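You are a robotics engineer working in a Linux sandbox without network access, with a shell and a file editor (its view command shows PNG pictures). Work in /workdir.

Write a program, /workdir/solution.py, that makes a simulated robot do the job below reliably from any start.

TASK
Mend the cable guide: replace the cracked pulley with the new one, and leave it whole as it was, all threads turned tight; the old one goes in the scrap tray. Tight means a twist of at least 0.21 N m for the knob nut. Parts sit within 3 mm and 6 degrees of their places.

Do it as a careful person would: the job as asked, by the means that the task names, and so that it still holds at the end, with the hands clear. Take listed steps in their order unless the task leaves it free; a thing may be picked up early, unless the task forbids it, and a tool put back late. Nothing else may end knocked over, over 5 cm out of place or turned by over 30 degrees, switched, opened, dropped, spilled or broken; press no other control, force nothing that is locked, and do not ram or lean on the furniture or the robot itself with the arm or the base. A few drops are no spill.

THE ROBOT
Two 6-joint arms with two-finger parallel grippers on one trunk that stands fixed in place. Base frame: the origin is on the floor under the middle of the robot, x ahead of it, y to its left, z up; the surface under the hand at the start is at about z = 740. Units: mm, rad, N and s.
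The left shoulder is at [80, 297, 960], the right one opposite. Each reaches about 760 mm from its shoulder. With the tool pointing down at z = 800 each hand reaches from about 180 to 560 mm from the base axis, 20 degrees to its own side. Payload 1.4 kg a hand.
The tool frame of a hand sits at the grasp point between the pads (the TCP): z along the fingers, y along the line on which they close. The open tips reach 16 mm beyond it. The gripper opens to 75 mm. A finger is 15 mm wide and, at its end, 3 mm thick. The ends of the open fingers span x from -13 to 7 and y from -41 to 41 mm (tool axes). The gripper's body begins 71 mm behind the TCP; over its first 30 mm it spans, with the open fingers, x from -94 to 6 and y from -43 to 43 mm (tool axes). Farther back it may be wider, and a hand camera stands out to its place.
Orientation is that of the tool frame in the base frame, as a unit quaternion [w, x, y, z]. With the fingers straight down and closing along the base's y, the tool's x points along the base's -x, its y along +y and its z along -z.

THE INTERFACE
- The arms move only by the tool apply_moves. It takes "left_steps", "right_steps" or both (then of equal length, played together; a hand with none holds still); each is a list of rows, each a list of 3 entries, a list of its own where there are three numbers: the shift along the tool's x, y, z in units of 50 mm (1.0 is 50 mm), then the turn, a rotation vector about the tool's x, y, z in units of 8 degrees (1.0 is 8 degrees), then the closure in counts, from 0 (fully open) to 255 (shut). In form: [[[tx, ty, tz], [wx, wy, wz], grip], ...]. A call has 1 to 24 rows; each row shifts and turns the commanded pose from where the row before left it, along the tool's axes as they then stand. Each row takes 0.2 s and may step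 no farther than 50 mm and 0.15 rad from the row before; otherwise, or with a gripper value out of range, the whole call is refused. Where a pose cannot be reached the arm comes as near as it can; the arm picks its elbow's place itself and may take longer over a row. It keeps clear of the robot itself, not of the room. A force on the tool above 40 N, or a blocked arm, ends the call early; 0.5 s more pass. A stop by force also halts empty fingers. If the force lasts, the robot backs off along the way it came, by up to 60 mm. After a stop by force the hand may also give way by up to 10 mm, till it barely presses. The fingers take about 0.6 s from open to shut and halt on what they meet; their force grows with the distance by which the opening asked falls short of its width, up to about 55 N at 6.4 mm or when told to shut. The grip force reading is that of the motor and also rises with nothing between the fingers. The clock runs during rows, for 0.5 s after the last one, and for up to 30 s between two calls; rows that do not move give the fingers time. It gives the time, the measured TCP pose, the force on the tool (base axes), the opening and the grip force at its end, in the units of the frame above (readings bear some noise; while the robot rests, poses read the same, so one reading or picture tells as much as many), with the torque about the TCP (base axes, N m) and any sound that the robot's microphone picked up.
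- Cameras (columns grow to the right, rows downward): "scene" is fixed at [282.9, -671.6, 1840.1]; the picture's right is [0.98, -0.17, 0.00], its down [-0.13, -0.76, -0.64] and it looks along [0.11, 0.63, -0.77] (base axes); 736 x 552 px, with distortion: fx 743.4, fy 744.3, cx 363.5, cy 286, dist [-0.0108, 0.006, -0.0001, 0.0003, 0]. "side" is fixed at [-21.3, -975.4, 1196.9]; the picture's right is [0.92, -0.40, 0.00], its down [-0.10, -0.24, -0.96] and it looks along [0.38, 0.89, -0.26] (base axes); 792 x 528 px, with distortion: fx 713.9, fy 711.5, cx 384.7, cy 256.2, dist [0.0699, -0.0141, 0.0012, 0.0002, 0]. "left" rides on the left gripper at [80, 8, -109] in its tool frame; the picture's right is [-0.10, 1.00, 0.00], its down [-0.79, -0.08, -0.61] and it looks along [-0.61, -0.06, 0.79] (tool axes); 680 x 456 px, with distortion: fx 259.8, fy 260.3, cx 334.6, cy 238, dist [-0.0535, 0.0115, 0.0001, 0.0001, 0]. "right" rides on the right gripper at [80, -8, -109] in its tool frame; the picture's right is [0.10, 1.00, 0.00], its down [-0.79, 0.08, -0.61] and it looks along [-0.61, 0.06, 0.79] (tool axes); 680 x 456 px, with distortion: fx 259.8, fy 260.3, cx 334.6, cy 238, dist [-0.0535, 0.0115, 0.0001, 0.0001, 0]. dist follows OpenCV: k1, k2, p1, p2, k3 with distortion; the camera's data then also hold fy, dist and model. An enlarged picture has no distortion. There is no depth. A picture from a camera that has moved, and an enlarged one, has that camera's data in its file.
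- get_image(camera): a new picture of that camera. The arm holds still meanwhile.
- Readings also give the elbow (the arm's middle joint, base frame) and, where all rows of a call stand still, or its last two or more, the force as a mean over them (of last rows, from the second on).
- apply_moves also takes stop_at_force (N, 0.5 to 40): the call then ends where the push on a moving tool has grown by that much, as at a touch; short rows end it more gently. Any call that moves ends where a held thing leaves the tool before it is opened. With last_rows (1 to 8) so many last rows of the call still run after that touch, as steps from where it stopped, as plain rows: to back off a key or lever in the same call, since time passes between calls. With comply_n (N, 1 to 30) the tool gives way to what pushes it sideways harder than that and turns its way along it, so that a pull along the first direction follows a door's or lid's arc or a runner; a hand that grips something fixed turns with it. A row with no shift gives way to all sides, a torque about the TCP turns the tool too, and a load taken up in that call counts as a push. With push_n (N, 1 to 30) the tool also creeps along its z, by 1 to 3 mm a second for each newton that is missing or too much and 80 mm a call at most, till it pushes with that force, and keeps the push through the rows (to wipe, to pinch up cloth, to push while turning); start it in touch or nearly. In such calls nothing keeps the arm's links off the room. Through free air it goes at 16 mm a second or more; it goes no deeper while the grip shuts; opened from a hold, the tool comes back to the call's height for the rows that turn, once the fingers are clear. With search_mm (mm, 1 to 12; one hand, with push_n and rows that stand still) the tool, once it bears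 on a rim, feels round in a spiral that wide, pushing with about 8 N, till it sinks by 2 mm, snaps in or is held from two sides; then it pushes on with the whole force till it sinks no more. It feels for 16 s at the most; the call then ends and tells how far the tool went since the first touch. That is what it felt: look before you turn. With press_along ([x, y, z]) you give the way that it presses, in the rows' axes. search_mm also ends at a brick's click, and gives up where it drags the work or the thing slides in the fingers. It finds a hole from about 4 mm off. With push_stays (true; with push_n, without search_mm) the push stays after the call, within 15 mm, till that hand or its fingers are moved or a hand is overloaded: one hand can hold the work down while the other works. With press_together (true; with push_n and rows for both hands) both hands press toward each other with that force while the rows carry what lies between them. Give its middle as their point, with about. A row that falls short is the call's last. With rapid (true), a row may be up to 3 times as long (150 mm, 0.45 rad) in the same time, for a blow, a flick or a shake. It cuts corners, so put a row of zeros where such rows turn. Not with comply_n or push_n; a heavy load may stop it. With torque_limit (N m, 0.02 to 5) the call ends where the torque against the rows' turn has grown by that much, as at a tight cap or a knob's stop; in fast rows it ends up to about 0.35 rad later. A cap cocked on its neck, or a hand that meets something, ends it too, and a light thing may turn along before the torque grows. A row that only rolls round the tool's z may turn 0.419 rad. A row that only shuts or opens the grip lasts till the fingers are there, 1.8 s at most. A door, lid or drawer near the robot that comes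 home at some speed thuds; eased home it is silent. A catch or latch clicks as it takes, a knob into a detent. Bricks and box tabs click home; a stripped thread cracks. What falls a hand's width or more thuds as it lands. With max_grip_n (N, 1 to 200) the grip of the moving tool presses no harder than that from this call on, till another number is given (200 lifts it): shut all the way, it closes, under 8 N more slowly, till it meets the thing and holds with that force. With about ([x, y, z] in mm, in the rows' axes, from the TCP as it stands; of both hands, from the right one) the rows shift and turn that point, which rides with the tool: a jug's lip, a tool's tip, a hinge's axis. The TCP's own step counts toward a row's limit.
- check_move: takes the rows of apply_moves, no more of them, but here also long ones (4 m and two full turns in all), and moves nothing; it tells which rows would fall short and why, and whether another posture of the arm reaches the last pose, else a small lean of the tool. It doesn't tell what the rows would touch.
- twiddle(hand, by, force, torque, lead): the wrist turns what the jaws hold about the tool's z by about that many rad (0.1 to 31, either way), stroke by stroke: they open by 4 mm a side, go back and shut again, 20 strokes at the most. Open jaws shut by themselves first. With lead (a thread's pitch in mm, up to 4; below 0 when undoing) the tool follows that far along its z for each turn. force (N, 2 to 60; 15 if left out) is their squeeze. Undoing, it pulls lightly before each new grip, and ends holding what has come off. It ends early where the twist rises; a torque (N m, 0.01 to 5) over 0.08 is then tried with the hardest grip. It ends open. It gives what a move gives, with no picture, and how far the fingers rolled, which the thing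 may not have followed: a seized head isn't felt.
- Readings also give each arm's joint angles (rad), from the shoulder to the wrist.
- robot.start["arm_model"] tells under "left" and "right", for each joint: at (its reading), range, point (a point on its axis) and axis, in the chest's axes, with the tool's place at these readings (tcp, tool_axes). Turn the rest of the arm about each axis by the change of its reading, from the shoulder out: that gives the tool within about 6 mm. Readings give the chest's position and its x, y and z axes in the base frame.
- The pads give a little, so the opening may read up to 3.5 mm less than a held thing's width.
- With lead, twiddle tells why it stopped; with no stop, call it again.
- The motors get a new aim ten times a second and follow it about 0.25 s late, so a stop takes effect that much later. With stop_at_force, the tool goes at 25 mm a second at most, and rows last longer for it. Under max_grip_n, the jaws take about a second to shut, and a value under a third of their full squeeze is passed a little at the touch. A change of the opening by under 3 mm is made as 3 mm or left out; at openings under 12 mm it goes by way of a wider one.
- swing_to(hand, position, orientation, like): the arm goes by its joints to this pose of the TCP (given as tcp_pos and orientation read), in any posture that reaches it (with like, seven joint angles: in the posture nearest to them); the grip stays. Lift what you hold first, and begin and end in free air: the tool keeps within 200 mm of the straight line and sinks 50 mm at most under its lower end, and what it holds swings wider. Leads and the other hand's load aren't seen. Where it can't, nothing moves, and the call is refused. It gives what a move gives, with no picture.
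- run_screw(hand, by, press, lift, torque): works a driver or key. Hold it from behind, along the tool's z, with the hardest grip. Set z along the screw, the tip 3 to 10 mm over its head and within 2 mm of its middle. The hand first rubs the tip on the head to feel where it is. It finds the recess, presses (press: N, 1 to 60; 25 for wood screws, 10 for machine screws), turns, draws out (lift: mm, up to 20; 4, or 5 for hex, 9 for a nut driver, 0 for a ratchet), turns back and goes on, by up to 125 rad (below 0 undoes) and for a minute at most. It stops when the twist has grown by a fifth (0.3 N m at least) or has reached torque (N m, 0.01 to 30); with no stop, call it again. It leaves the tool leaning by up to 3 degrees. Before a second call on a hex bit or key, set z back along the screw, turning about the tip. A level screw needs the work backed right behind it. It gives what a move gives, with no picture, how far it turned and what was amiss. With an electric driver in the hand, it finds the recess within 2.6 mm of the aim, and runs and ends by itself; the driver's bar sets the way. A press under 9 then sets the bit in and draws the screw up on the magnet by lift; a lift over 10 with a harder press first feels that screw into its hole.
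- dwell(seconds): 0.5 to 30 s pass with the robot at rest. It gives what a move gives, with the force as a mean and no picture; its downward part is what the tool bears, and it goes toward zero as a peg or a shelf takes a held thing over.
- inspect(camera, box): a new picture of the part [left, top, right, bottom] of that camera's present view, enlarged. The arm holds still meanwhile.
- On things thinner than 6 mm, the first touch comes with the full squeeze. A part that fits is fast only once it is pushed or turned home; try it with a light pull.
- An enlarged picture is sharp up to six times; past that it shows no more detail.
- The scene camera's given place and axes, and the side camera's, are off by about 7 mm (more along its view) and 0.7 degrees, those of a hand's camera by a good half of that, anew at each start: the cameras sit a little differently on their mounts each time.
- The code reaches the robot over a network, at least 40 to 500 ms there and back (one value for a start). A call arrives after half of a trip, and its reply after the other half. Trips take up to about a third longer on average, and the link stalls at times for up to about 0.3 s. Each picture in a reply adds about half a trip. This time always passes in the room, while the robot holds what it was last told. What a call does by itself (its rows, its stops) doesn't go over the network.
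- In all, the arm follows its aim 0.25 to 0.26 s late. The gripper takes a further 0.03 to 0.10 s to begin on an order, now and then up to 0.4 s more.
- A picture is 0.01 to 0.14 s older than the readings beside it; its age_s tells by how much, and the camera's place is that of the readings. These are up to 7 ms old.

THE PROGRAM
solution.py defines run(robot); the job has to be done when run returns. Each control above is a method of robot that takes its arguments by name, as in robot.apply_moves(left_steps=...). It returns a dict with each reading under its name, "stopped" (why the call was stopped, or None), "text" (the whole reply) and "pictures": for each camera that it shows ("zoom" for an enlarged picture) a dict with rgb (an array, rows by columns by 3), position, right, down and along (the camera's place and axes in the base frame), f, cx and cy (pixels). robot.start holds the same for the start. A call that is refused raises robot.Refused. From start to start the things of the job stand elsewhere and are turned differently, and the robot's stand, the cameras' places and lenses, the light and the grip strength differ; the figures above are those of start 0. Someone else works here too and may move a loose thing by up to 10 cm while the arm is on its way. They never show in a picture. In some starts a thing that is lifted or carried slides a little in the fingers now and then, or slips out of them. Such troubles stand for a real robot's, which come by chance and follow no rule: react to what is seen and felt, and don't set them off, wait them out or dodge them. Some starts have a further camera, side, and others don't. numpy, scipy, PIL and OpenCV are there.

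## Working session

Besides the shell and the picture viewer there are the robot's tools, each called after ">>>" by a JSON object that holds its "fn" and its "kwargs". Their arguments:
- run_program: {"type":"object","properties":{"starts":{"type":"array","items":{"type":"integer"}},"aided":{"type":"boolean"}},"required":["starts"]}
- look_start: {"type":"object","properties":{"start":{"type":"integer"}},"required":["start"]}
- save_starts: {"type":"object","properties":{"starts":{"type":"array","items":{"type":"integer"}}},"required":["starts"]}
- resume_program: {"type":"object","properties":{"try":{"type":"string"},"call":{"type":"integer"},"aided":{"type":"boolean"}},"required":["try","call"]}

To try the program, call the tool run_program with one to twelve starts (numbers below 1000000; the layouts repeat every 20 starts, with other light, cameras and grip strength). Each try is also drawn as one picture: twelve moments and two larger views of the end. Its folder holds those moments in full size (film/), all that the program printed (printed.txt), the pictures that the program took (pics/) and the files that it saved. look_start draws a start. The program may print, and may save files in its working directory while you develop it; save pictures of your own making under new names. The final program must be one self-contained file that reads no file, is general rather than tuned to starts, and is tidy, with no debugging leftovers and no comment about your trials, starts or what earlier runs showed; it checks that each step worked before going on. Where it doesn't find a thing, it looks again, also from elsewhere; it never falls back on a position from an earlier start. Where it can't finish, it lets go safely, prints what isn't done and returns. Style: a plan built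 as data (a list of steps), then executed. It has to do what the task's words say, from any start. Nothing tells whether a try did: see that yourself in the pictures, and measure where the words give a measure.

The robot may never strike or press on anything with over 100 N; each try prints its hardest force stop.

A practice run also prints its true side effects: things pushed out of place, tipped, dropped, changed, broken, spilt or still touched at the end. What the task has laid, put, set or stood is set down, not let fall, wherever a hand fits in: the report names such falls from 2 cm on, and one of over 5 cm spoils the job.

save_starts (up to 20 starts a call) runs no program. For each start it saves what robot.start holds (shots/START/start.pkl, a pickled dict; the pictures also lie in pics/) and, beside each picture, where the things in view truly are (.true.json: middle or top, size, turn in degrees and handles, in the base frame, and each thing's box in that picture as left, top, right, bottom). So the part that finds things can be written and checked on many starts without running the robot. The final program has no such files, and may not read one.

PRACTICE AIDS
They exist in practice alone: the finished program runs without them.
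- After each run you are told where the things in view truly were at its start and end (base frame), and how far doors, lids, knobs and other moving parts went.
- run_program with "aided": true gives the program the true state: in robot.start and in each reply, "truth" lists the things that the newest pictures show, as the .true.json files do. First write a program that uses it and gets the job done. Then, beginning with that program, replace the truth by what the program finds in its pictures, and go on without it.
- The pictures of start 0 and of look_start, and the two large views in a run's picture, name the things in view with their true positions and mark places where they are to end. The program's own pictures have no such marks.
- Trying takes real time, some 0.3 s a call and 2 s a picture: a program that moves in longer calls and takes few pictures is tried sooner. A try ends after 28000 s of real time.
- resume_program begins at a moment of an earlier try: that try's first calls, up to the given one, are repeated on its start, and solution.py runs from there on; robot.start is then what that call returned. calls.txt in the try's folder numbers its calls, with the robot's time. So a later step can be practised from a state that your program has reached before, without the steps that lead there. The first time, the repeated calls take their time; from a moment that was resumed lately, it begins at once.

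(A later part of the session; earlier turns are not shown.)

```bash
cd /workdir; ls dev; wc -l dev/*.py; cat dev/mk.sh; cat dev/build.py; cat dev/geom.py
```

```text
an1.py
arm.py
arm_old.py
build.py
cal.py
cell.py
cell_v1.py
cfg.json
dbg.py
devmain.py
e1.py
e2.py
geom.py
job.py
job_v1.py
kin.py
mk.sh
mont.py
ov.py
shapes.py
t1.py
t10.py
t11.py
t12.py
t13.py
t2.py
t3.py
t4.py
t5.py
t6.py
t7.py
t8.py
t9.py
vision.py
x1.py
x2.py
x3.py
x4.py
    19 dev/an1.py
   275 dev/arm.py
   222 dev/arm_old.py
     8 dev/build.py
    31 dev/cal.py
   335 dev/cell.py
   319 dev/cell_v1.py
    17 dev/dbg.py
    67 dev/devmain.py
    35 dev/e1.py
    28 dev/e2.py
    82 dev/geom.py
   549 dev/job.py
   412 dev/job_v1.py
    38 dev/kin.py
    14 dev/mont.py
    31 dev/ov.py
    73 dev/shapes.py
    53 dev/t1.py
    30 dev/t10.py
    13 dev/t11.py
    16 dev/t12.py
     3 dev/t13.py
    30 dev/t2.py
    46 dev/t3.py
    39 dev/t4.py
    31 dev/t5.py
    20 dev/t6.py
    37 dev/t7.py
     8 dev/t8.py
    12 dev/t9.py
   388 dev/vision.py
    37 dev/x1.py
    47 dev/x2.py
    51 dev/x3.py
    56 dev/x4.py
  3472 total
cd /workdir && python3 dev/build.py geom vision shapes arm cell job devmain && python3 -c "import solution"
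import sys,re
args=sys.argv[1:]; final='--final' in args; args=[a for a in args if a!='--final']
out=''
for f in args:
    t=open(f'/workdir/dev/{f}.py').read()
    t=''.join(l for l in t.splitlines(True) if '# DEV' not in l and not(final and '# DBG' in l))
    out+=t.strip('\n')+'\n\n\n'
open('/workdir/solution.py','w').write(out.rstrip('\n')+'\n')
import copy
import math
from collections import namedtuple

import cv2
import numpy as np
from scipy.spatial.transform import Rotation

# ---------------------------------------------------------------- geometry

DEG = math.pi / 180
UP = np.array([0.0, 0.0, 1.0])


def rot(vector):
    return cv2.Rodrigues(np.asarray(vector, float))[0]


def rotvec(matrix):
    return Rotation.from_matrix(matrix).as_rotvec()


def nearest_rotation(matrix):
    return Rotation.from_matrix(matrix).as_matrix()


def pose(position=(0, 0, 0), axes=None):
    out = np.eye(4)
    out[:3, 3] = position
    if axes is not None:
        out[:3, :3] = axes
    return out


def flat(x, y, z, yaw=0.0):
    """An upright pose."""
    return pose((x, y, z), rot(UP * yaw))


def inv(T):
    return pose(-T[:3, :3].T @ T[:3, 3], T[:3, :3].T)


def apply(T, points):
    return np.asarray(points, float) @ T[:3, :3].T + T[:3, 3]


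def shifted(T, offset):
    return pose(T[:3, 3] + offset, T[:3, :3])


def yaw_of(T):
    return math.atan2(T[1, 0] - T[0, 1], T[0, 0] + T[1, 1])


def heading_of(tool):
    """The yaw of a tool that points down."""
    return math.atan2(-tool[0, 1], tool[1, 1])


def tilt_of(T):
    return math.acos(np.clip(T[2, 2], -1, 1))


def wrap(angle, period=2 * math.pi):
    return (angle + period / 2) % period - period / 2


def norm(vector):
    return float(np.linalg.norm(vector))


def turn_between(a, b):
    """The shortest rotation that takes direction a to direction b."""
    axis = np.cross(a, b)
    return rot(axis / (norm(axis) + 1e-12) * math.atan2(norm(axis), a @ b))


def downward(yaw=0.0, lean=0.0):
    """Tool axes, fingers down; a positive lean tips the wrist over to the camera's side."""
    return rot(UP * yaw) @ np.diag([-1.0, 1.0, -1.0]) @ rot((0, -lean, 0))
```

```bash
cd /workdir; cat dev/arm.py
```

```text
from shapes import *  # DEV

# ---------------------------------------------------------------- the arms

class Trouble(Exception):
    """A step cannot go on."""


def gap_between(T, target):
    return np.r_[target[:3, 3] - T[:3, 3], rotvec(target[:3, :3] @ T[:3, :3].T)]


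def between(a, b, share):
    step = gap_between(a, b) * share
    return pose(a[:3, 3] + step[:3], rot(step[3:]) @ a[:3, :3])


class Chain:
    """An arm's kinematics, from the robot's own model of it."""

    MOVING = [0, 1, 3, 4, 5, 6]

    def __init__(self, start, side):
        model = start["arm_model"][side]
        chest = np.array(start["chest position"])
        self.rest, self.limits, points, axes = (
            np.array(model[key], float)[self.MOVING] for key in ("at", "range", "point", "axis"))
        self.points = points + chest
        self.axes = axes / np.linalg.norm(axes, axis=1)[:, None]
        self.tool = pose(model["tcp"] + chest, nearest_rotation(np.array(model["tool_axes"]).T))

    def forward(self, q):
        """The tool's pose and the Jacobian."""
        R, t = np.eye(3), np.zeros(3)
        axes, points = np.zeros((6, 3)), np.zeros((6, 3))
        for j in range(6):
            axes[j], points[j] = R @ self.axes[j], R @ self.points[j] + t
            R = R @ rot(self.axes[j] * (q[j] - self.rest[j]))
            t = points[j] - R @ self.points[j]
        T = pose(t, R) @ self.tool
        return T, np.r_[np.cross(axes, T[:3, 3] - points).T, axes.T]

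    def inverse(self, target, seed=None):
        """Joint angles for a pose, or None."""
        q = np.array(self.rest if seed is None else seed, float)
        weights = np.array([1, 1, 1, 200, 200, 200.0])
        for _ in range(30):
            T, J = self.forward(q)
            miss = gap_between(T, target) * weights
            if norm(miss) < 0.01:
                return q
            J = J * weights[:, None]
            step = np.linalg.solve(J.T @ J + np.eye(6) * min(200, 4 * norm(miss)), J.T @ miss)
            q = np.clip(q + step * min(1, 0.5 / np.abs(step).max()), *self.limits.T)
        return None

    def adjust(self, change, pivot):
        """Takes in a change of the joints' zeros, of the base's pose (about a pivot) and of the tool's."""
        turn = rot(change[9:12])
        base = pose(pivot + change[6:9] - turn @ pivot, turn)
        self.rest = self.rest - change[:6]
        self.points, self.axes = apply(base, self.points), self.axes @ turn.T
        self.tool = base @ self.tool @ pose(change[12:15], rot(change[15:]))


class Arm:
    """One arm. Its joints stick, so each is aimed past its goal by a lag that is learnt on the way.

    Poses are true ones: they come from a model of the arm that a Kalman filter keeps fitted to
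    what the hand's camera sees.
    """

    ROW_S = 0.2
    TRAIL_S = np.array([0.05, 0.05, 0.05, 0.2, 0.25, 0.25])
    PLAY = np.array([2.8, 1.3, 1.0, 1.8, 1.6, 0.0]) / 1000
    DOUBT = np.repeat([0.03, 0.03, 12.0, 0.03, 4.0, 0.02], 3)
    DRIFT = np.r_[0.0015, np.full(5, 0.0004), np.repeat([0.35, 0.0012, 0.05, 0.0002], 3)]
    SIGHT = np.repeat([0.15, 0.0015], 3)

    def __init__(self, robot, side):
        self.robot, self.side = robot, side
        self.nominal, self.model = Chain(robot.start, side), Chain(robot.start, side)
        self.doubt = np.diag(self.DOUBT ** 2)
        self.lag_middle = np.array([0, 0, -0.010, 0.003, 0, 0])
        self.lag_half = np.array([0.011, 0.027, 0.014, 0.018, 0.016, 0.012])
        self.closure = 0
        self.q = self.nominal.rest.copy()
        self.take(robot.start)
        self.aim = self.q.copy()
        self.camera = View(robot.start["pictures"][side])
        self.nominal_mount = inv(self.nominal.tool) @ self.camera.pose
        self.mount = self.nominal_mount.copy()
        self.wood = None  # the board's colour, as this camera shows it
        self.load = None
        self.calibrated = False
        self.resting = False

    def take(self, reply):
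        side = self.side
        w, x, y, z = reply[side + "_orientation"]
        read = pose(reply[side + "_tcp_pos"], Rotation.from_quat([x, y, z, w]).as_matrix())
        self.motors = np.array(reply[side + "_joint angles"])[Chain.MOVING]
        self.take_pose(read)
        self.gap = reply[side + "_finger_gap"]
        self.force = np.array(reply[side + "_ft_force"])
        self.torque = np.array(reply[side + "_wrist_torque"])
        self.reply = reply  # DBG

    def take_pose(self, read):
        solved = self.nominal.inverse(read, self.motors)
        self.motors = self.motors if solved is None else solved
        self.q = np.clip(self.q, self.motors - self.PLAY, self.motors + self.PLAY)

    @property
    def pose(self):
        return self.model.forward(self.q)[0]

    @property
    def eye(self):
        return self.pose @ self.mount

    def bearing(self, place):
        """The direction from the arm's foot to a place."""
        return math.atan2(*(place - self.nominal.points[0])[1::-1])

    def distance(self, place):
        return norm((place - self.nominal.points[0])[:2])

    def correct(self, landmark, fit):
        """Fits the model to a landmark whose pose is known and has been measured in a picture."""
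        T, J = self.model.forward(self.q)
        one, none = np.eye(3), np.zeros((3, 3))
        tool, axes = T[:3, :3], landmark[:3, :3]
        lever = np.cross(one, T[:3, 3] - landmark[:3, 3]).T
        H = np.block([[J[:3], one, lever, tool, none], [J[3:], none, one, none, tool]])
        carry = np.block([[axes, lever @ axes], [none, axes]])
        noise = carry @ fit.covariance @ carry.T + np.diag(self.SIGHT ** 2)
        self.doubt += np.diag(self.DRIFT ** 2)
        gain = self.doubt @ H.T @ np.linalg.inv(H @ self.doubt @ H.T + noise)
        miss = gap_between(T, landmark @ inv(fit.pose) @ inv(self.mount))
        self.model.adjust(gain @ miss, landmark[:3, 3])
        self.doubt -= gain @ H @ self.doubt
        note('  look %.2f %d' % fit[1:3], miss[:3].round(1), (miss[3:] / DEG).round(1), np.sqrt(np.diag(noise))[:3].round(1))  # DBG

    def room(self, target):
        """How far (rad) a pose keeps the joints from their limits and the elbow from stretched."""
        q = self.model.inverse(target)
        if q is None:
            return -1.0
        low, high = self.model.limits.T
        return float(min((q - low).min(), (high - q).min(), q[2] - 0.3))

    def joints_for(self, target, seed):
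        q = self.model.inverse(target, seed)
        if q is None:
            raise Trouble(f"the {self.side} arm cannot reach {np.round(target[:3, 3])}")
        return q

    def play(self, aims, closures=None, **options):
        """Sends joint aims as rows; gives why the call stopped, if it did."""
        closures = [self.closure] * len(aims) if closures is None else closures
        longest = 3 if options.get("rapid") else 1
        low, high = self.nominal.limits.T
        last, rows = self.nominal.forward(self.aim)[0], []
        for aim, closure in zip(aims, closures):
            aim = np.clip(aim, low + 0.005, high - 0.005)
            origin, target = last, self.nominal.forward(aim)[0]
            step = gap_between(origin, target)
            pieces = int(max(norm(step[:3]) / 48, norm(step[3:]) / 0.145) / longest) + 1
            for piece in range(1, pieces + 1):
                here = between(origin, target, piece / pieces)
                row = inv(last) @ here
                rows.append([(row[:3, 3] / 50).round(6).tolist(),
                             (rotvec(row[:3, :3]) / (8 * DEG)).round(6).tolist(), int(closure)])
                last = here
        for first in range(0, len(rows), 24):
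            chunk = rows[first:first + 24]
            reply = self.robot.apply_moves(**{self.side + "_steps": chunk}, **options)
            self.take(reply)
            self.closure = chunk[-1][2]
            if reply["stopped"]:
                self.aim = self.motors.copy()
                return reply["stopped"]
        self.aim = aim
        return None

    def aims_along(self, path):
        """Aims that take the joints along a path of joint angles, and the way each last moves."""
        steps = np.diff(np.r_[[self.q], path], axis=0)
        ahead = np.r_[steps[1:], np.zeros((1, 6))]
        moving = np.ptp(np.r_[[self.q], path], axis=0) > 0.0012
        ways = np.sign(steps + 0.5 * ahead) * moving
        aims = path + self.lag_middle + ways * self.lag_half + self.TRAIL_S * (steps + ahead) / 2 / self.ROW_S
        ready = self.q + self.lag_middle + 0.8 * ways[0] * self.lag_half
        rest = path[-1] + self.lag_middle + ways[-1] * self.lag_half
        return [ready, *aims, rest, rest], ways[-1]

    def follow(self, path, learn=True, **options):
        """Takes the joints along a path; in free air it learns from where they come to rest."""
        for piece in np.array_split(np.array(path), (len(path) - 1) // 20 + 1):
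            before = self.q.copy()
            aims, ways = self.aims_along(piece)
            stopped = self.play(aims, **options)
            if stopped:
                return stopped
            self.q = before
            for motors in piece + self.motors - piece[-1]:
                self.q = np.clip(self.q, motors - self.PLAY, motors + self.PLAY)
            if learn:
                short = piece[-1] - self.q
                stuck = np.abs(self.q - before) < 0.001
                short = np.where(stuck, ways * np.maximum(ways * short, 0.003), short) * np.abs(ways)
                self.lag_middle += 0.55 * short
                self.lag_half = np.clip(self.lag_half + 0.25 * ways * np.clip(short, -0.01, 0.01), 0.005, 0.045)
        return None

    def glide(self, *targets, speed=120.0, spin=0.6, **options):
        """Moves the tool along straight lines, at a speed (mm/s) and a rate of turn (rad/s)."""
        here, q, path = self.pose, self.q, []
        for target in targets:
            step = gap_between(here, target)
            count = int(max(norm(step[:3]) / speed, norm(step[3:]) / spin) / self.ROW_S) + 1
            for k in range(1, count + 1):
                q = self.joints_for(between(here, target, k / count), q)
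                path.append(q)
            here = target
        return self.follow(path, **options)

    def sweep(self, start, end, stride=1000.0, roll=0.8):
        """Poses from one to another that roll the wrist the way round that its joint allows."""
        headings = []
        for T in (start, end):
            bearing = self.bearing(T[:3, 3])
            headings.append(bearing + wrap(heading_of(T) - bearing))
        ends = [pose(T[:3, 3], rot(-UP * heading) @ T[:3, :3]) for T, heading in zip((start, end), headings)]
        poses = []
        count = int(max(norm(end[:2, 3] - start[:2, 3]) / stride, abs(headings[1] - headings[0]) / roll)) + 1
        for share in np.arange(1, count + 1) / count:
            T = between(*ends, share)
            poses.append(pose(T[:3, 3], rot(UP * np.interp(share, (0, 1), headings)) @ T[:3, :3]))
        return poses

    def settle(self, target, across=0.5, height=1.5, angle=0.8 * DEG, point=(0, 0, 0), tries=6):
        """Creeps on until a point of the tool is in place, by the finest joints that can do it."""
        weights = 1 / np.array([across, across, height, angle, angle, angle])
        for attempt in range(tries + 1):
            T, J = self.model.forward(self.q)
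            miss = gap_between(T @ pose(point), target @ pose(point)) * weights
            there = max(norm(miss[:2]), abs(miss[2]), norm(miss[3:])) < 1
            if there or attempt == tries:
                return there
            J[:3] += np.cross(J[3:].T, T[:3, :3] @ np.asarray(point, float)).T
            J *= weights[:, None]
            for joints in ([3, 4, 5], [0, 3, 4, 5], [0, 2, 3, 4, 5], [0, 1, 2, 3, 4, 5]):
                step = np.zeros(6)
                step[joints] = np.linalg.lstsq(J[:, joints], miss, rcond=None)[0]
                left = miss - J @ step
                if max(2 * norm(left[:2]), abs(left[2]), norm(left[3:])) < 0.8:
                    break
            self.follow([self.q + step])

    def grip(self, gap, **options):
        """Opens or shuts the fingers, with the joints left free to give either way."""
        closure = round(255 * (1 - gap / 75))
        return self.play([self.q + self.lag_middle] * 3, [self.closure, closure, closure], **options)

    def picture(self, points=None, margin=12):
        """A picture from the hand's camera, enlarged round some points if they are given."""
        if points is None:
            view = View(self.robot.get_image(camera=self.side)["pictures"][self.side])
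        else:
            box = self.camera.box_round(apply(inv(self.eye), points), margin)
            view = View(self.robot.inspect(camera=self.side, box=box)["pictures"]["zoom"])
        self.take_pose(view.pose @ inv(self.nominal_mount))
        return view
```

```bash
cd /workdir; cat dev/cell.py
```

```text
from arm import *  # DEV

# ---------------------------------------------------------------- what is known of the bench

LEAN = 11 * DEG  # puts the wrist right over the fingertips, so that the hand can turn on the spot
TRAVEL_Z = BOARD_Z + 105  # the tool's height on its way from place to place
CLEARANCE = 13.0  # between what is carried and what it passes


def hand_over(height, yaw, lean=LEAN):
    """The tool's pose with its pads on the z axis and its fingertips at a height."""
    axes = downward(yaw, lean)
    pads = axes @ (0, 0, 11)
    lowest = min((axes @ (x, 0, 16))[2] for x in (7, -4))
    return pose((-pads[0], -pads[1], height - lowest), axes)


def hand_hull(gap):
    """Points on the outside of the fingers, the gripper and its camera, in the tool's axes."""
    half = gap / 2
    levels = ((16, (-6, 7), (half, half + 4)), (0, (-18, -5, 7), (half, half + 6)),
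              (-12, (-28, -10, 8), (half, half + 8)), (-26, (-43, -18, 8), (half, half + 13)),
              (-40, (-58, -25, 8), (half, half + 19)), (-71, (-94, -44, 6), (15, 45)),
              (-105, (-94, 6, 105), (15, 45)), (-140, (-94, 110), (20, 60)))
    return np.array([(x, sign * y, z) for z, xs, ys in levels for x in xs for y in ys for sign in (1, -1)], float)


def raised(T, height):
    return shifted(T, UP * height)


def aloft(T):
    return raised(T, max(0.0, TRAVEL_Z - T[2, 3]))


def apart(a, b):
    """The level distance between two poses."""
    return norm(a[:2, 3] - b[:2, 3])


def box_corners(half_x, half_y, low, high):
    return np.array([(x, y, z) for x in (-half_x, half_x) for y in (-half_y, half_y) for z in (low, high)], float)


def on_plane(points):
    return np.c_[points, np.zeros(len(points))]


class Part:
    """A part of the guide, with its seat and the spot where it is best put by (the guide's axes)."""

    def __init__(self, name, kind, seat, spot, colour, seated=True):
        self.name, self.kind, self.seat, self.spot = name, kind, pose(seat), np.array(spot, float)
        self.colour = colour  # brightness and blueness, as logarithms of their ratios to the wood's
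        self.seated = seated  # on its peg
        self.pose = None  # in the base frame, while it rests somewhere
        self.grasp = None  # in the tool's axes, while it is held

    @property
    def size(self):
        return float(np.linalg.norm(self.kind.outline[0], axis=1).max())

    @property
    def level(self):
        """Whether it lies flat on the board."""
        return abs(self.pose[2, 3] - BOARD_Z) < 3 and tilt_of(self.pose) < 2.5 * DEG

    def yaws(self, step=6 * DEG):
        period = self.kind.period
        return np.arange(0, period, step) - period / 2 if period else [0.0]

    def likeness(self, view, top, wood):
        """How well (0 to 1) the colour of a top face at this pose suits the part."""
        points, normals = self.kind.outline
        red, green, blue = np.log((view.colour_at(apply(top, on_plane(points - 3 * normals))) + 5) / (wood + 5))
        self.seen_colour = (round(float(green), 2), round(float(blue - red), 2))  # DBG
        brightness, blueness = self.colour
        return float(np.exp(-0.5 * (((green - brightness) / 0.7) ** 2 + ((blue - red - blueness) / 0.22) ** 2)))


class Bench:
    """Where things are, how the cameras find them, and how a hand can get at them."""

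    def __init__(self, robot):
        self.robot = robot
        self.arms = [Arm(robot, "left"), Arm(robot, "right")]
        self.guide = None
        self.tray = None
        self.parts = {part.name: part for part in (
            Part("left nut", NUT, (0, STUD_Y, 46), (10, 138), (-0.7, 0.4)),
            Part("right nut", NUT, (0, -STUD_Y, 46), (10, -138), (-0.7, 0.4)),
            Part("cover bar", BAR, (0, 0, 38), (-100, 0), (0.3, 0.4)),
            Part("collar", COLLAR, (0, 0, 28), (-45, -135), (0.0, -0.5)),
            Part("cracked pulley", PULLEY, (0, 0, 10), (-105, -135), (-0.2, 0.0)),
            Part("new pulley", PULLEY, (0, 0, 10), (-105, 135), (0.3, 0.35), seated=False))}

    def set_guide(self, place):
        place = flat(place[0, 3], place[1, 3], BOARD_Z, yaw_of(place))
        for part in self.parts.values():
            if part.seated:
                part.pose = place @ (part.seat if part.pose is None else inv(self.guide) @ part.pose)
        self.guide = place

    def things(self, skip=None):
        """The frame and the resting parts, each as a shape and its pose."""
        return [(FRAME, self.guide)] + [(part.kind.shape, part.pose) for part in self.parts.values()
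                                        if part is not skip and part.pose is not None]

    def covers(self, arm, eye, skip=None):
        """All that may hide something from a hand's camera, in the camera's axes."""
        tool = inv(arm.mount)
        held = [] if arm.load in (None, skip) else [(arm.load.kind.shape, tool @ arm.load.grasp)]
        return [(shape, inv(eye) @ place) for shape, place in self.things(skip)] + held + [(Fingers(arm.gap), tool)]

    # ------------------------------------------------------------ seeing

    @staticmethod
    def sight_guide(views):
        """Where some pictures show the guide's green plate, the likeliest place first."""
        middle = flat(420, 0, BOARD_Z)
        places = [place for view in views for place in find_outline(
            view, inv(view.pose) @ raised(middle, 8), PLATE, 300, np.arange(-24, 25, 6) * DEG, GREEN, count=2)]
        note('  guide', [np.round(place, 2) for place in sorted(places, reverse=True)[:3]])  # DBG
        return [middle @ flat(x, y, 0, yaw) for score, x, y, yaw in sorted(places, reverse=True) if score > 0.3]

    def sight_tray(self, arm, place, radius):
        """Looks for the scrap tray's red rim round a place; tells whether it is there."""
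        view = arm.picture(apply(place, box_corners(radius + 60, radius + 60, 0, 30)))
        rim = flat(*place[:2, 3], BOARD_Z + 30, yaw_of(place))
        covers = self.covers(arm, arm.eye)
        places = find_outline(view, inv(arm.eye) @ rim, TRAY_RIM, radius, np.arange(-90, 90, 6) * DEG, RED, covers, 1)
        note('  tray', np.round(places, 2))  # DBG
        if not places or places[0][0] < 0.35:
            return False
        _, x, y, yaw = places[0]
        self.tray = rim @ flat(x, y, -30, yaw)
        record('tray', view, TRAY, Fit(inv(arm.eye) @ self.tray, places[0][0], 0, None), covers)  # DBG
        return True

    def sight(self, arm, part, place, radius):
        """Where round a place the camera sees something like a loose part, the likeliest first."""
        kind, found = part.kind, []
        view = arm.picture(apply(place, box_corners(radius + part.size, radius + part.size, 0, 20)))
        eye, top = arm.eye, flat(*place[:2, 3], BOARD_Z + kind.height - 2, yaw_of(place))
        covers = [(shape, T) for shape, T in self.covers(arm, eye, part) if shape is not FRAME]
        for score, x, y, yaw in find_outline(view, inv(eye) @ top, kind.outline, radius, part.yaws(), ANY, covers, 10):
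            face = top @ flat(x, y, 0, yaw)
            found.append((score * part.likeness(view, inv(eye) @ face, arm.wood), raised(face, -kind.height), part.seen_colour))
        found.sort(key=lambda entry: -entry[0])
        note('  sight', part.name, [(round(s, 2), p[:2, 3].round(), c) for s, p, c in found[:4]])  # DBG
        return [entry[1] for entry in found[:2] if entry[0] > 0.15]

    def find_mount(self, arm):
        """Finds how the camera really sits on the hand, from the fingers in its picture."""
        view = arm.picture(apply(arm.pose, [(7, y, z) for y in (-55, 55) for z in (16, -40)]), 4)
        starts = np.random.default_rng(0).normal(size=(12, 3)) * 2.5
        fit = max((best_fit(view, Fingers(arm.gap), inv(arm.nominal_mount) @ pose(start), [4, 4, 4, .007, .007, .007])
                   for start in starts), key=merit)
        record('fingers', view, Fingers(arm.gap), fit, [])  # DBG
        note('  fingers %.2f %d' % fit[1:3], gap_between(arm.nominal_mount, inv(fit.pose)))  # DBG
        if fit.score < 0.55:
            raise Trouble(f"the {arm.side} camera does not show its fingers clearly")
        arm.mount = inv(fit.pose)

    def see_frame(self, arm, radius=0.0):
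        """The frame's fit in a new picture, searched for within a radius if need be; or None."""
        eye = arm.eye
        if len(visible_edges(arm.camera, FRAME, inv(eye) @ self.guide, self.covers(arm, eye)[1:])[0]) < 110:
            return None
        view = arm.picture(apply(self.guide, box_corners(50 + radius, 92 + radius, 0, 40)), 8)
        guess = inv(arm.eye) @ self.guide

        def fit_at(T, spread):
            return best_fit(view, FRAME, T, spread, self.covers(arm, self.guide @ inv(T))[1:], tries=18, middle=20)

        fits = [fit_at(guess, [4, 4, 4, .02, .02, .02])]
        if radius or fits[0].score < 0.68:
            yaws = np.arange(-10, 11, 2) * DEG if radius else [0.0]
            places = find_outline(view, guess @ pose(UP * 8), PLATE, radius + 15, yaws, GREEN,
                                  self.covers(arm, arm.eye)[-1:], count=2)
            fits += [fit_at(guess @ flat(x, y, 0, yaw), [10, 10, 10, .06, .06, .06]) for _, x, y, yaw in places]
        fit = max(fits, key=merit)
        record('frame', view, FRAME, fit, self.covers(arm, self.guide @ inv(fit.pose))[1:])  # DBG
        if fit.score < 0.58 or fit.count < 100:
            note('  no frame %.2f %d' % fit[1:3])  # DBG
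            return None
        if radius:
            arm.wood = view.colour_at(apply(fit.pose, on_plane(box_outline(75, 115, 30, 8)[0])))
        return fit

    def look(self, arm):
        """Puts the arm's model right by the frame; tells whether the frame could be seen."""
        fit = self.see_frame(arm)
        if fit:
            arm.correct(self.guide, fit)
        return fit is not None

    def locate(self, arm, part, radius=14.0):
        """Looks for a loose part near its last place; tells whether it is there."""
        kind, reach = part.kind, part.size + radius
        top = part.pose @ pose(UP * kind.height)
        view = arm.picture(apply(top, box_corners(reach, reach, -kind.height, 0)), 4)
        eye = arm.eye
        covers = self.covers(arm, eye, part)
        guesses = [inv(eye) @ top @ flat(x, y, -kind.height, yaw) for _, x, y, yaw in
                   find_outline(view, inv(eye) @ top, kind.outline, radius, part.yaws(), others=covers)]
        fits = [best_fit(view, kind.shape, guess, [8, 8, *play, 0.3 if kind.period else 0.01], covers, tries=10,
                         middle=kind.height) for play in ((1.5, .01, .01), (10, .25, .25)) for guess in guesses]
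        if not fits:
            return False
        fit = preferred(fits[:len(guesses)], fits[len(guesses):])
        likeness = part.likeness(view, fit.pose @ pose(UP * kind.height), arm.wood)
        record(part.name, view, kind.shape, fit, covers)  # DBG
        note('  locate', part.name, '%.2f %d' % fit[1:3], (eye @ fit.pose)[:3, 3].round(1), 'tilt %.1f' % (tilt_of(eye @ fit.pose) / DEG), 'like %.2f' % likeness, part.seen_colour)  # DBG
        if fit.score < 0.52 or fit.count < 40 or likeness < 0.05:
            return False
        part.pose = eye @ fit.pose
        return True

    def gauge(self, arm, part, heights):
        """Finds a part on its peg, at one of some heights over its seat; gives that height, or None."""
        kind, seat = part.kind, self.guide @ part.seat
        halves = np.abs(kind.outline[0]).max(0) + 2
        view = arm.picture(apply(seat, box_corners(*halves, min(heights), max(heights) + kind.height)), 4)
        eye = arm.eye
        covers = self.covers(arm, eye, part)
        yaws = part.yaws(18 * DEG) if kind is NUT else [0.0]
        spread = [0.5, 0.5, 3, .02, .02, 0.3 if kind is NUT else 0.01]
        fit = max((best_fit(view, kind.shape, inv(eye) @ seat @ flat(0, 0, height, yaw), spread, covers, tries=3,
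                            middle=kind.height) for height in heights for yaw in yaws), key=merit)
        found = inv(seat) @ eye @ fit.pose
        record(part.name, view, kind.shape, fit, covers)  # DBG
        note('  gauge', part.name, '%.2f %d' % fit[1:3], found[:3, 3].round(1), 'tilt %.1f yaw %.0f' % (tilt_of(found) / DEG, yaw_of(found) / DEG))  # DBG
        if fit.score < 0.45 or fit.count < 25 or norm(found[:2, 3]) > 2.5:
            return None
        if part is not arm.load:
            part.pose = seat @ flat(0, 0, found[2, 3], yaw_of(found))
        return found[2, 3]

    def see_load(self, arm):
        """Measures how the held part sits between the fingers; tells whether it could."""
        part, kind = arm.load, arm.load.kind
        halves = np.abs(kind.outline[0]).max(0) + 5
        view = arm.picture(apply(arm.pose @ part.grasp, box_corners(*halves, -4, kind.height + 2)), 4)
        covers = self.covers(arm, arm.eye, part)[-1:]
        guesses = [inv(arm.mount) @ part.grasp @ flat(0, 0, 0, yaw)
                   for yaw in (part.yaws(18 * DEG) if kind is NUT else [0.0])]
        fit = preferred(*([best_fit(view, kind.shape, guess, [*play, 0.3 if kind is NUT else 0.02], covers, tries=10,
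                                    middle=kind.height) for guess in guesses]
                          for play in ((1.5, 1.5, 0.8, .015, .015), (5, 5, 4, .15, .15))))
        record('held ' + part.name, view, kind.shape, fit, covers)  # DBG
        change = gap_between(arm.pose @ part.grasp, arm.eye @ fit.pose)  # DBG
        note('  load', part.name, '%.2f %d' % fit[1:3], (arm.mount @ fit.pose)[:3, 3].round(1), change[:3].round(1), (change[3:] / DEG).round(1), arm.gap)  # DBG
        if fit.score < 0.45:
            return False
        part.grasp = arm.mount @ fit.pose
        return True

    # ------------------------------------------------------------ planning

    def obstacles(self, skip, tray=True):
        things = self.things(skip) + [(FIXTURES, self.guide), (SHOULDERS, pose())]
        return things + [(TRAY, self.tray)] * (tray and self.tray is not None)

    def headroom(self, arm, hand):
        """How low the tool may be at this place for its load to pass over everything."""
        part = arm.load
        outline = on_plane(part.kind.outline[0][::2])
        points = np.r_[hand_hull(arm.gap), apply(part.grasp, np.r_[outline, outline * 0.55, outline[:1] * 0])]
        points = apply(hand, points)
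        drops = np.arange(hand[2, 3] - TRAVEL_Z, points[:, 2].min() - BOARD_Z - CLEARANCE, 4.0)
        tried = (points[None] - drops[:, None, None] * UP).reshape(-1, 3)
        room = np.min([shape.distance(apply(inv(place), tried)) for shape, place in self.obstacles(part)], axis=0)
        clear = np.cumprod(room.reshape(len(drops), len(points)).min(1) > CLEARANCE).sum()
        return TRAVEL_Z - 4.0 * max(clear - 1, 0)

    def choose(self, arm, hands, part, tray, spare):
        """Of some tool poses, the one that the arm reaches with most room for the hand."""
        hull = hand_hull(part.kind.width + 18)
        obstacles = [(shape, inv(place)) for shape, place in self.obstacles(part, tray)]
        now, ranked = arm.pose, []
        for hand in hands:
            roll = abs(wrap(heading_of(hand) - arm.bearing(hand[:3, 3])))
            if roll > 2.05 - 0.05 * spare:
                continue
            room = np.min([shape.distance(apply(back @ hand, hull)) for shape, back in obstacles], axis=0)
            way = gap_between(now, hand)
            change = 25 * norm(way[3:]) if norm(way[:2]) < 20 else 0
            if room.min() > 1.5 * spare - 1:
                ranked.append((4 * roll + change + (np.maximum(9 - room, 0) ** 2).sum() / 4, hand))
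        for _, hand in sorted(ranked, key=lambda pair: pair[0]):
            if arm.room(hand) > 0.05 + 0.08 * spare and arm.room(aloft(hand)) > 0.02 + 0.06 * spare:
                return hand
        return None

    def grasp_for(self, arm, part, place=None, spare=False):
        """A pose in which the arm can take the part (with room to spare, if asked), or None."""
        place = part.pose if place is None else place
        yaws = (90, -90) if part.kind is BAR else range(0, 360, 10)
        tip = part.kind.tip + (2.5 if place[2, 3] < BOARD_Z - 4 or tilt_of(place) > 3 * DEG else 0)
        for lean in (LEAN, 20 * DEG, 32 * DEG):
            hands = [place @ hand_over(tip, yaw * DEG, lean) for yaw in yaws]
            hand = self.choose(arm, hands, part, not self.in_tray(place), spare)
            if hand is not None:
                return hand
        return None

    def release_for(self, arm, place, spare=False):
        """A pose in which the arm's load stands at a place (the bar the same way round if it can), or None."""
        part = arm.load
        for yaws in ([0], [180]) if part.kind is BAR else [range(0, 360, 10)]:
            hands = [place @ flat(0, 0, 0, yaw * DEG) @ inv(part.grasp) for yaw in yaws]
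            hand = self.choose(arm, hands, part, not self.in_tray(place), spare)
            if hand is not None:
                return hand
        return None

    def in_tray(self, place):
        return self.tray is not None and TRAY.distance(apply(inv(self.tray), place[None, :3, 3]), 0)[0] < 0

    def free_spots(self, part):
        """Places on the bare board round the guide with room for a part, the nearest to its spot first."""
        outline = on_plane(part.kind.outline[0])
        cells = [(x, y) for x in range(-130, 71, 10) for y in range(-165, 166, 15)]
        for cell in sorted(cells, key=lambda cell: norm(cell - part.spot)):
            place = self.guide @ flat(*cell, 0)
            if all(shape.distance(apply(inv(at) @ place, outline), BOARD_Z + 1 - at[2, 3]).min() > 22
                   for shape, at in self.obstacles(part)):
                yield place

    def nearest_arm(self, place):
        return min(self.arms, key=lambda arm: arm.distance(place[:3, 3]))

    def other(self, arm):
        return self.arms[1 - self.arms.index(arm)]
```

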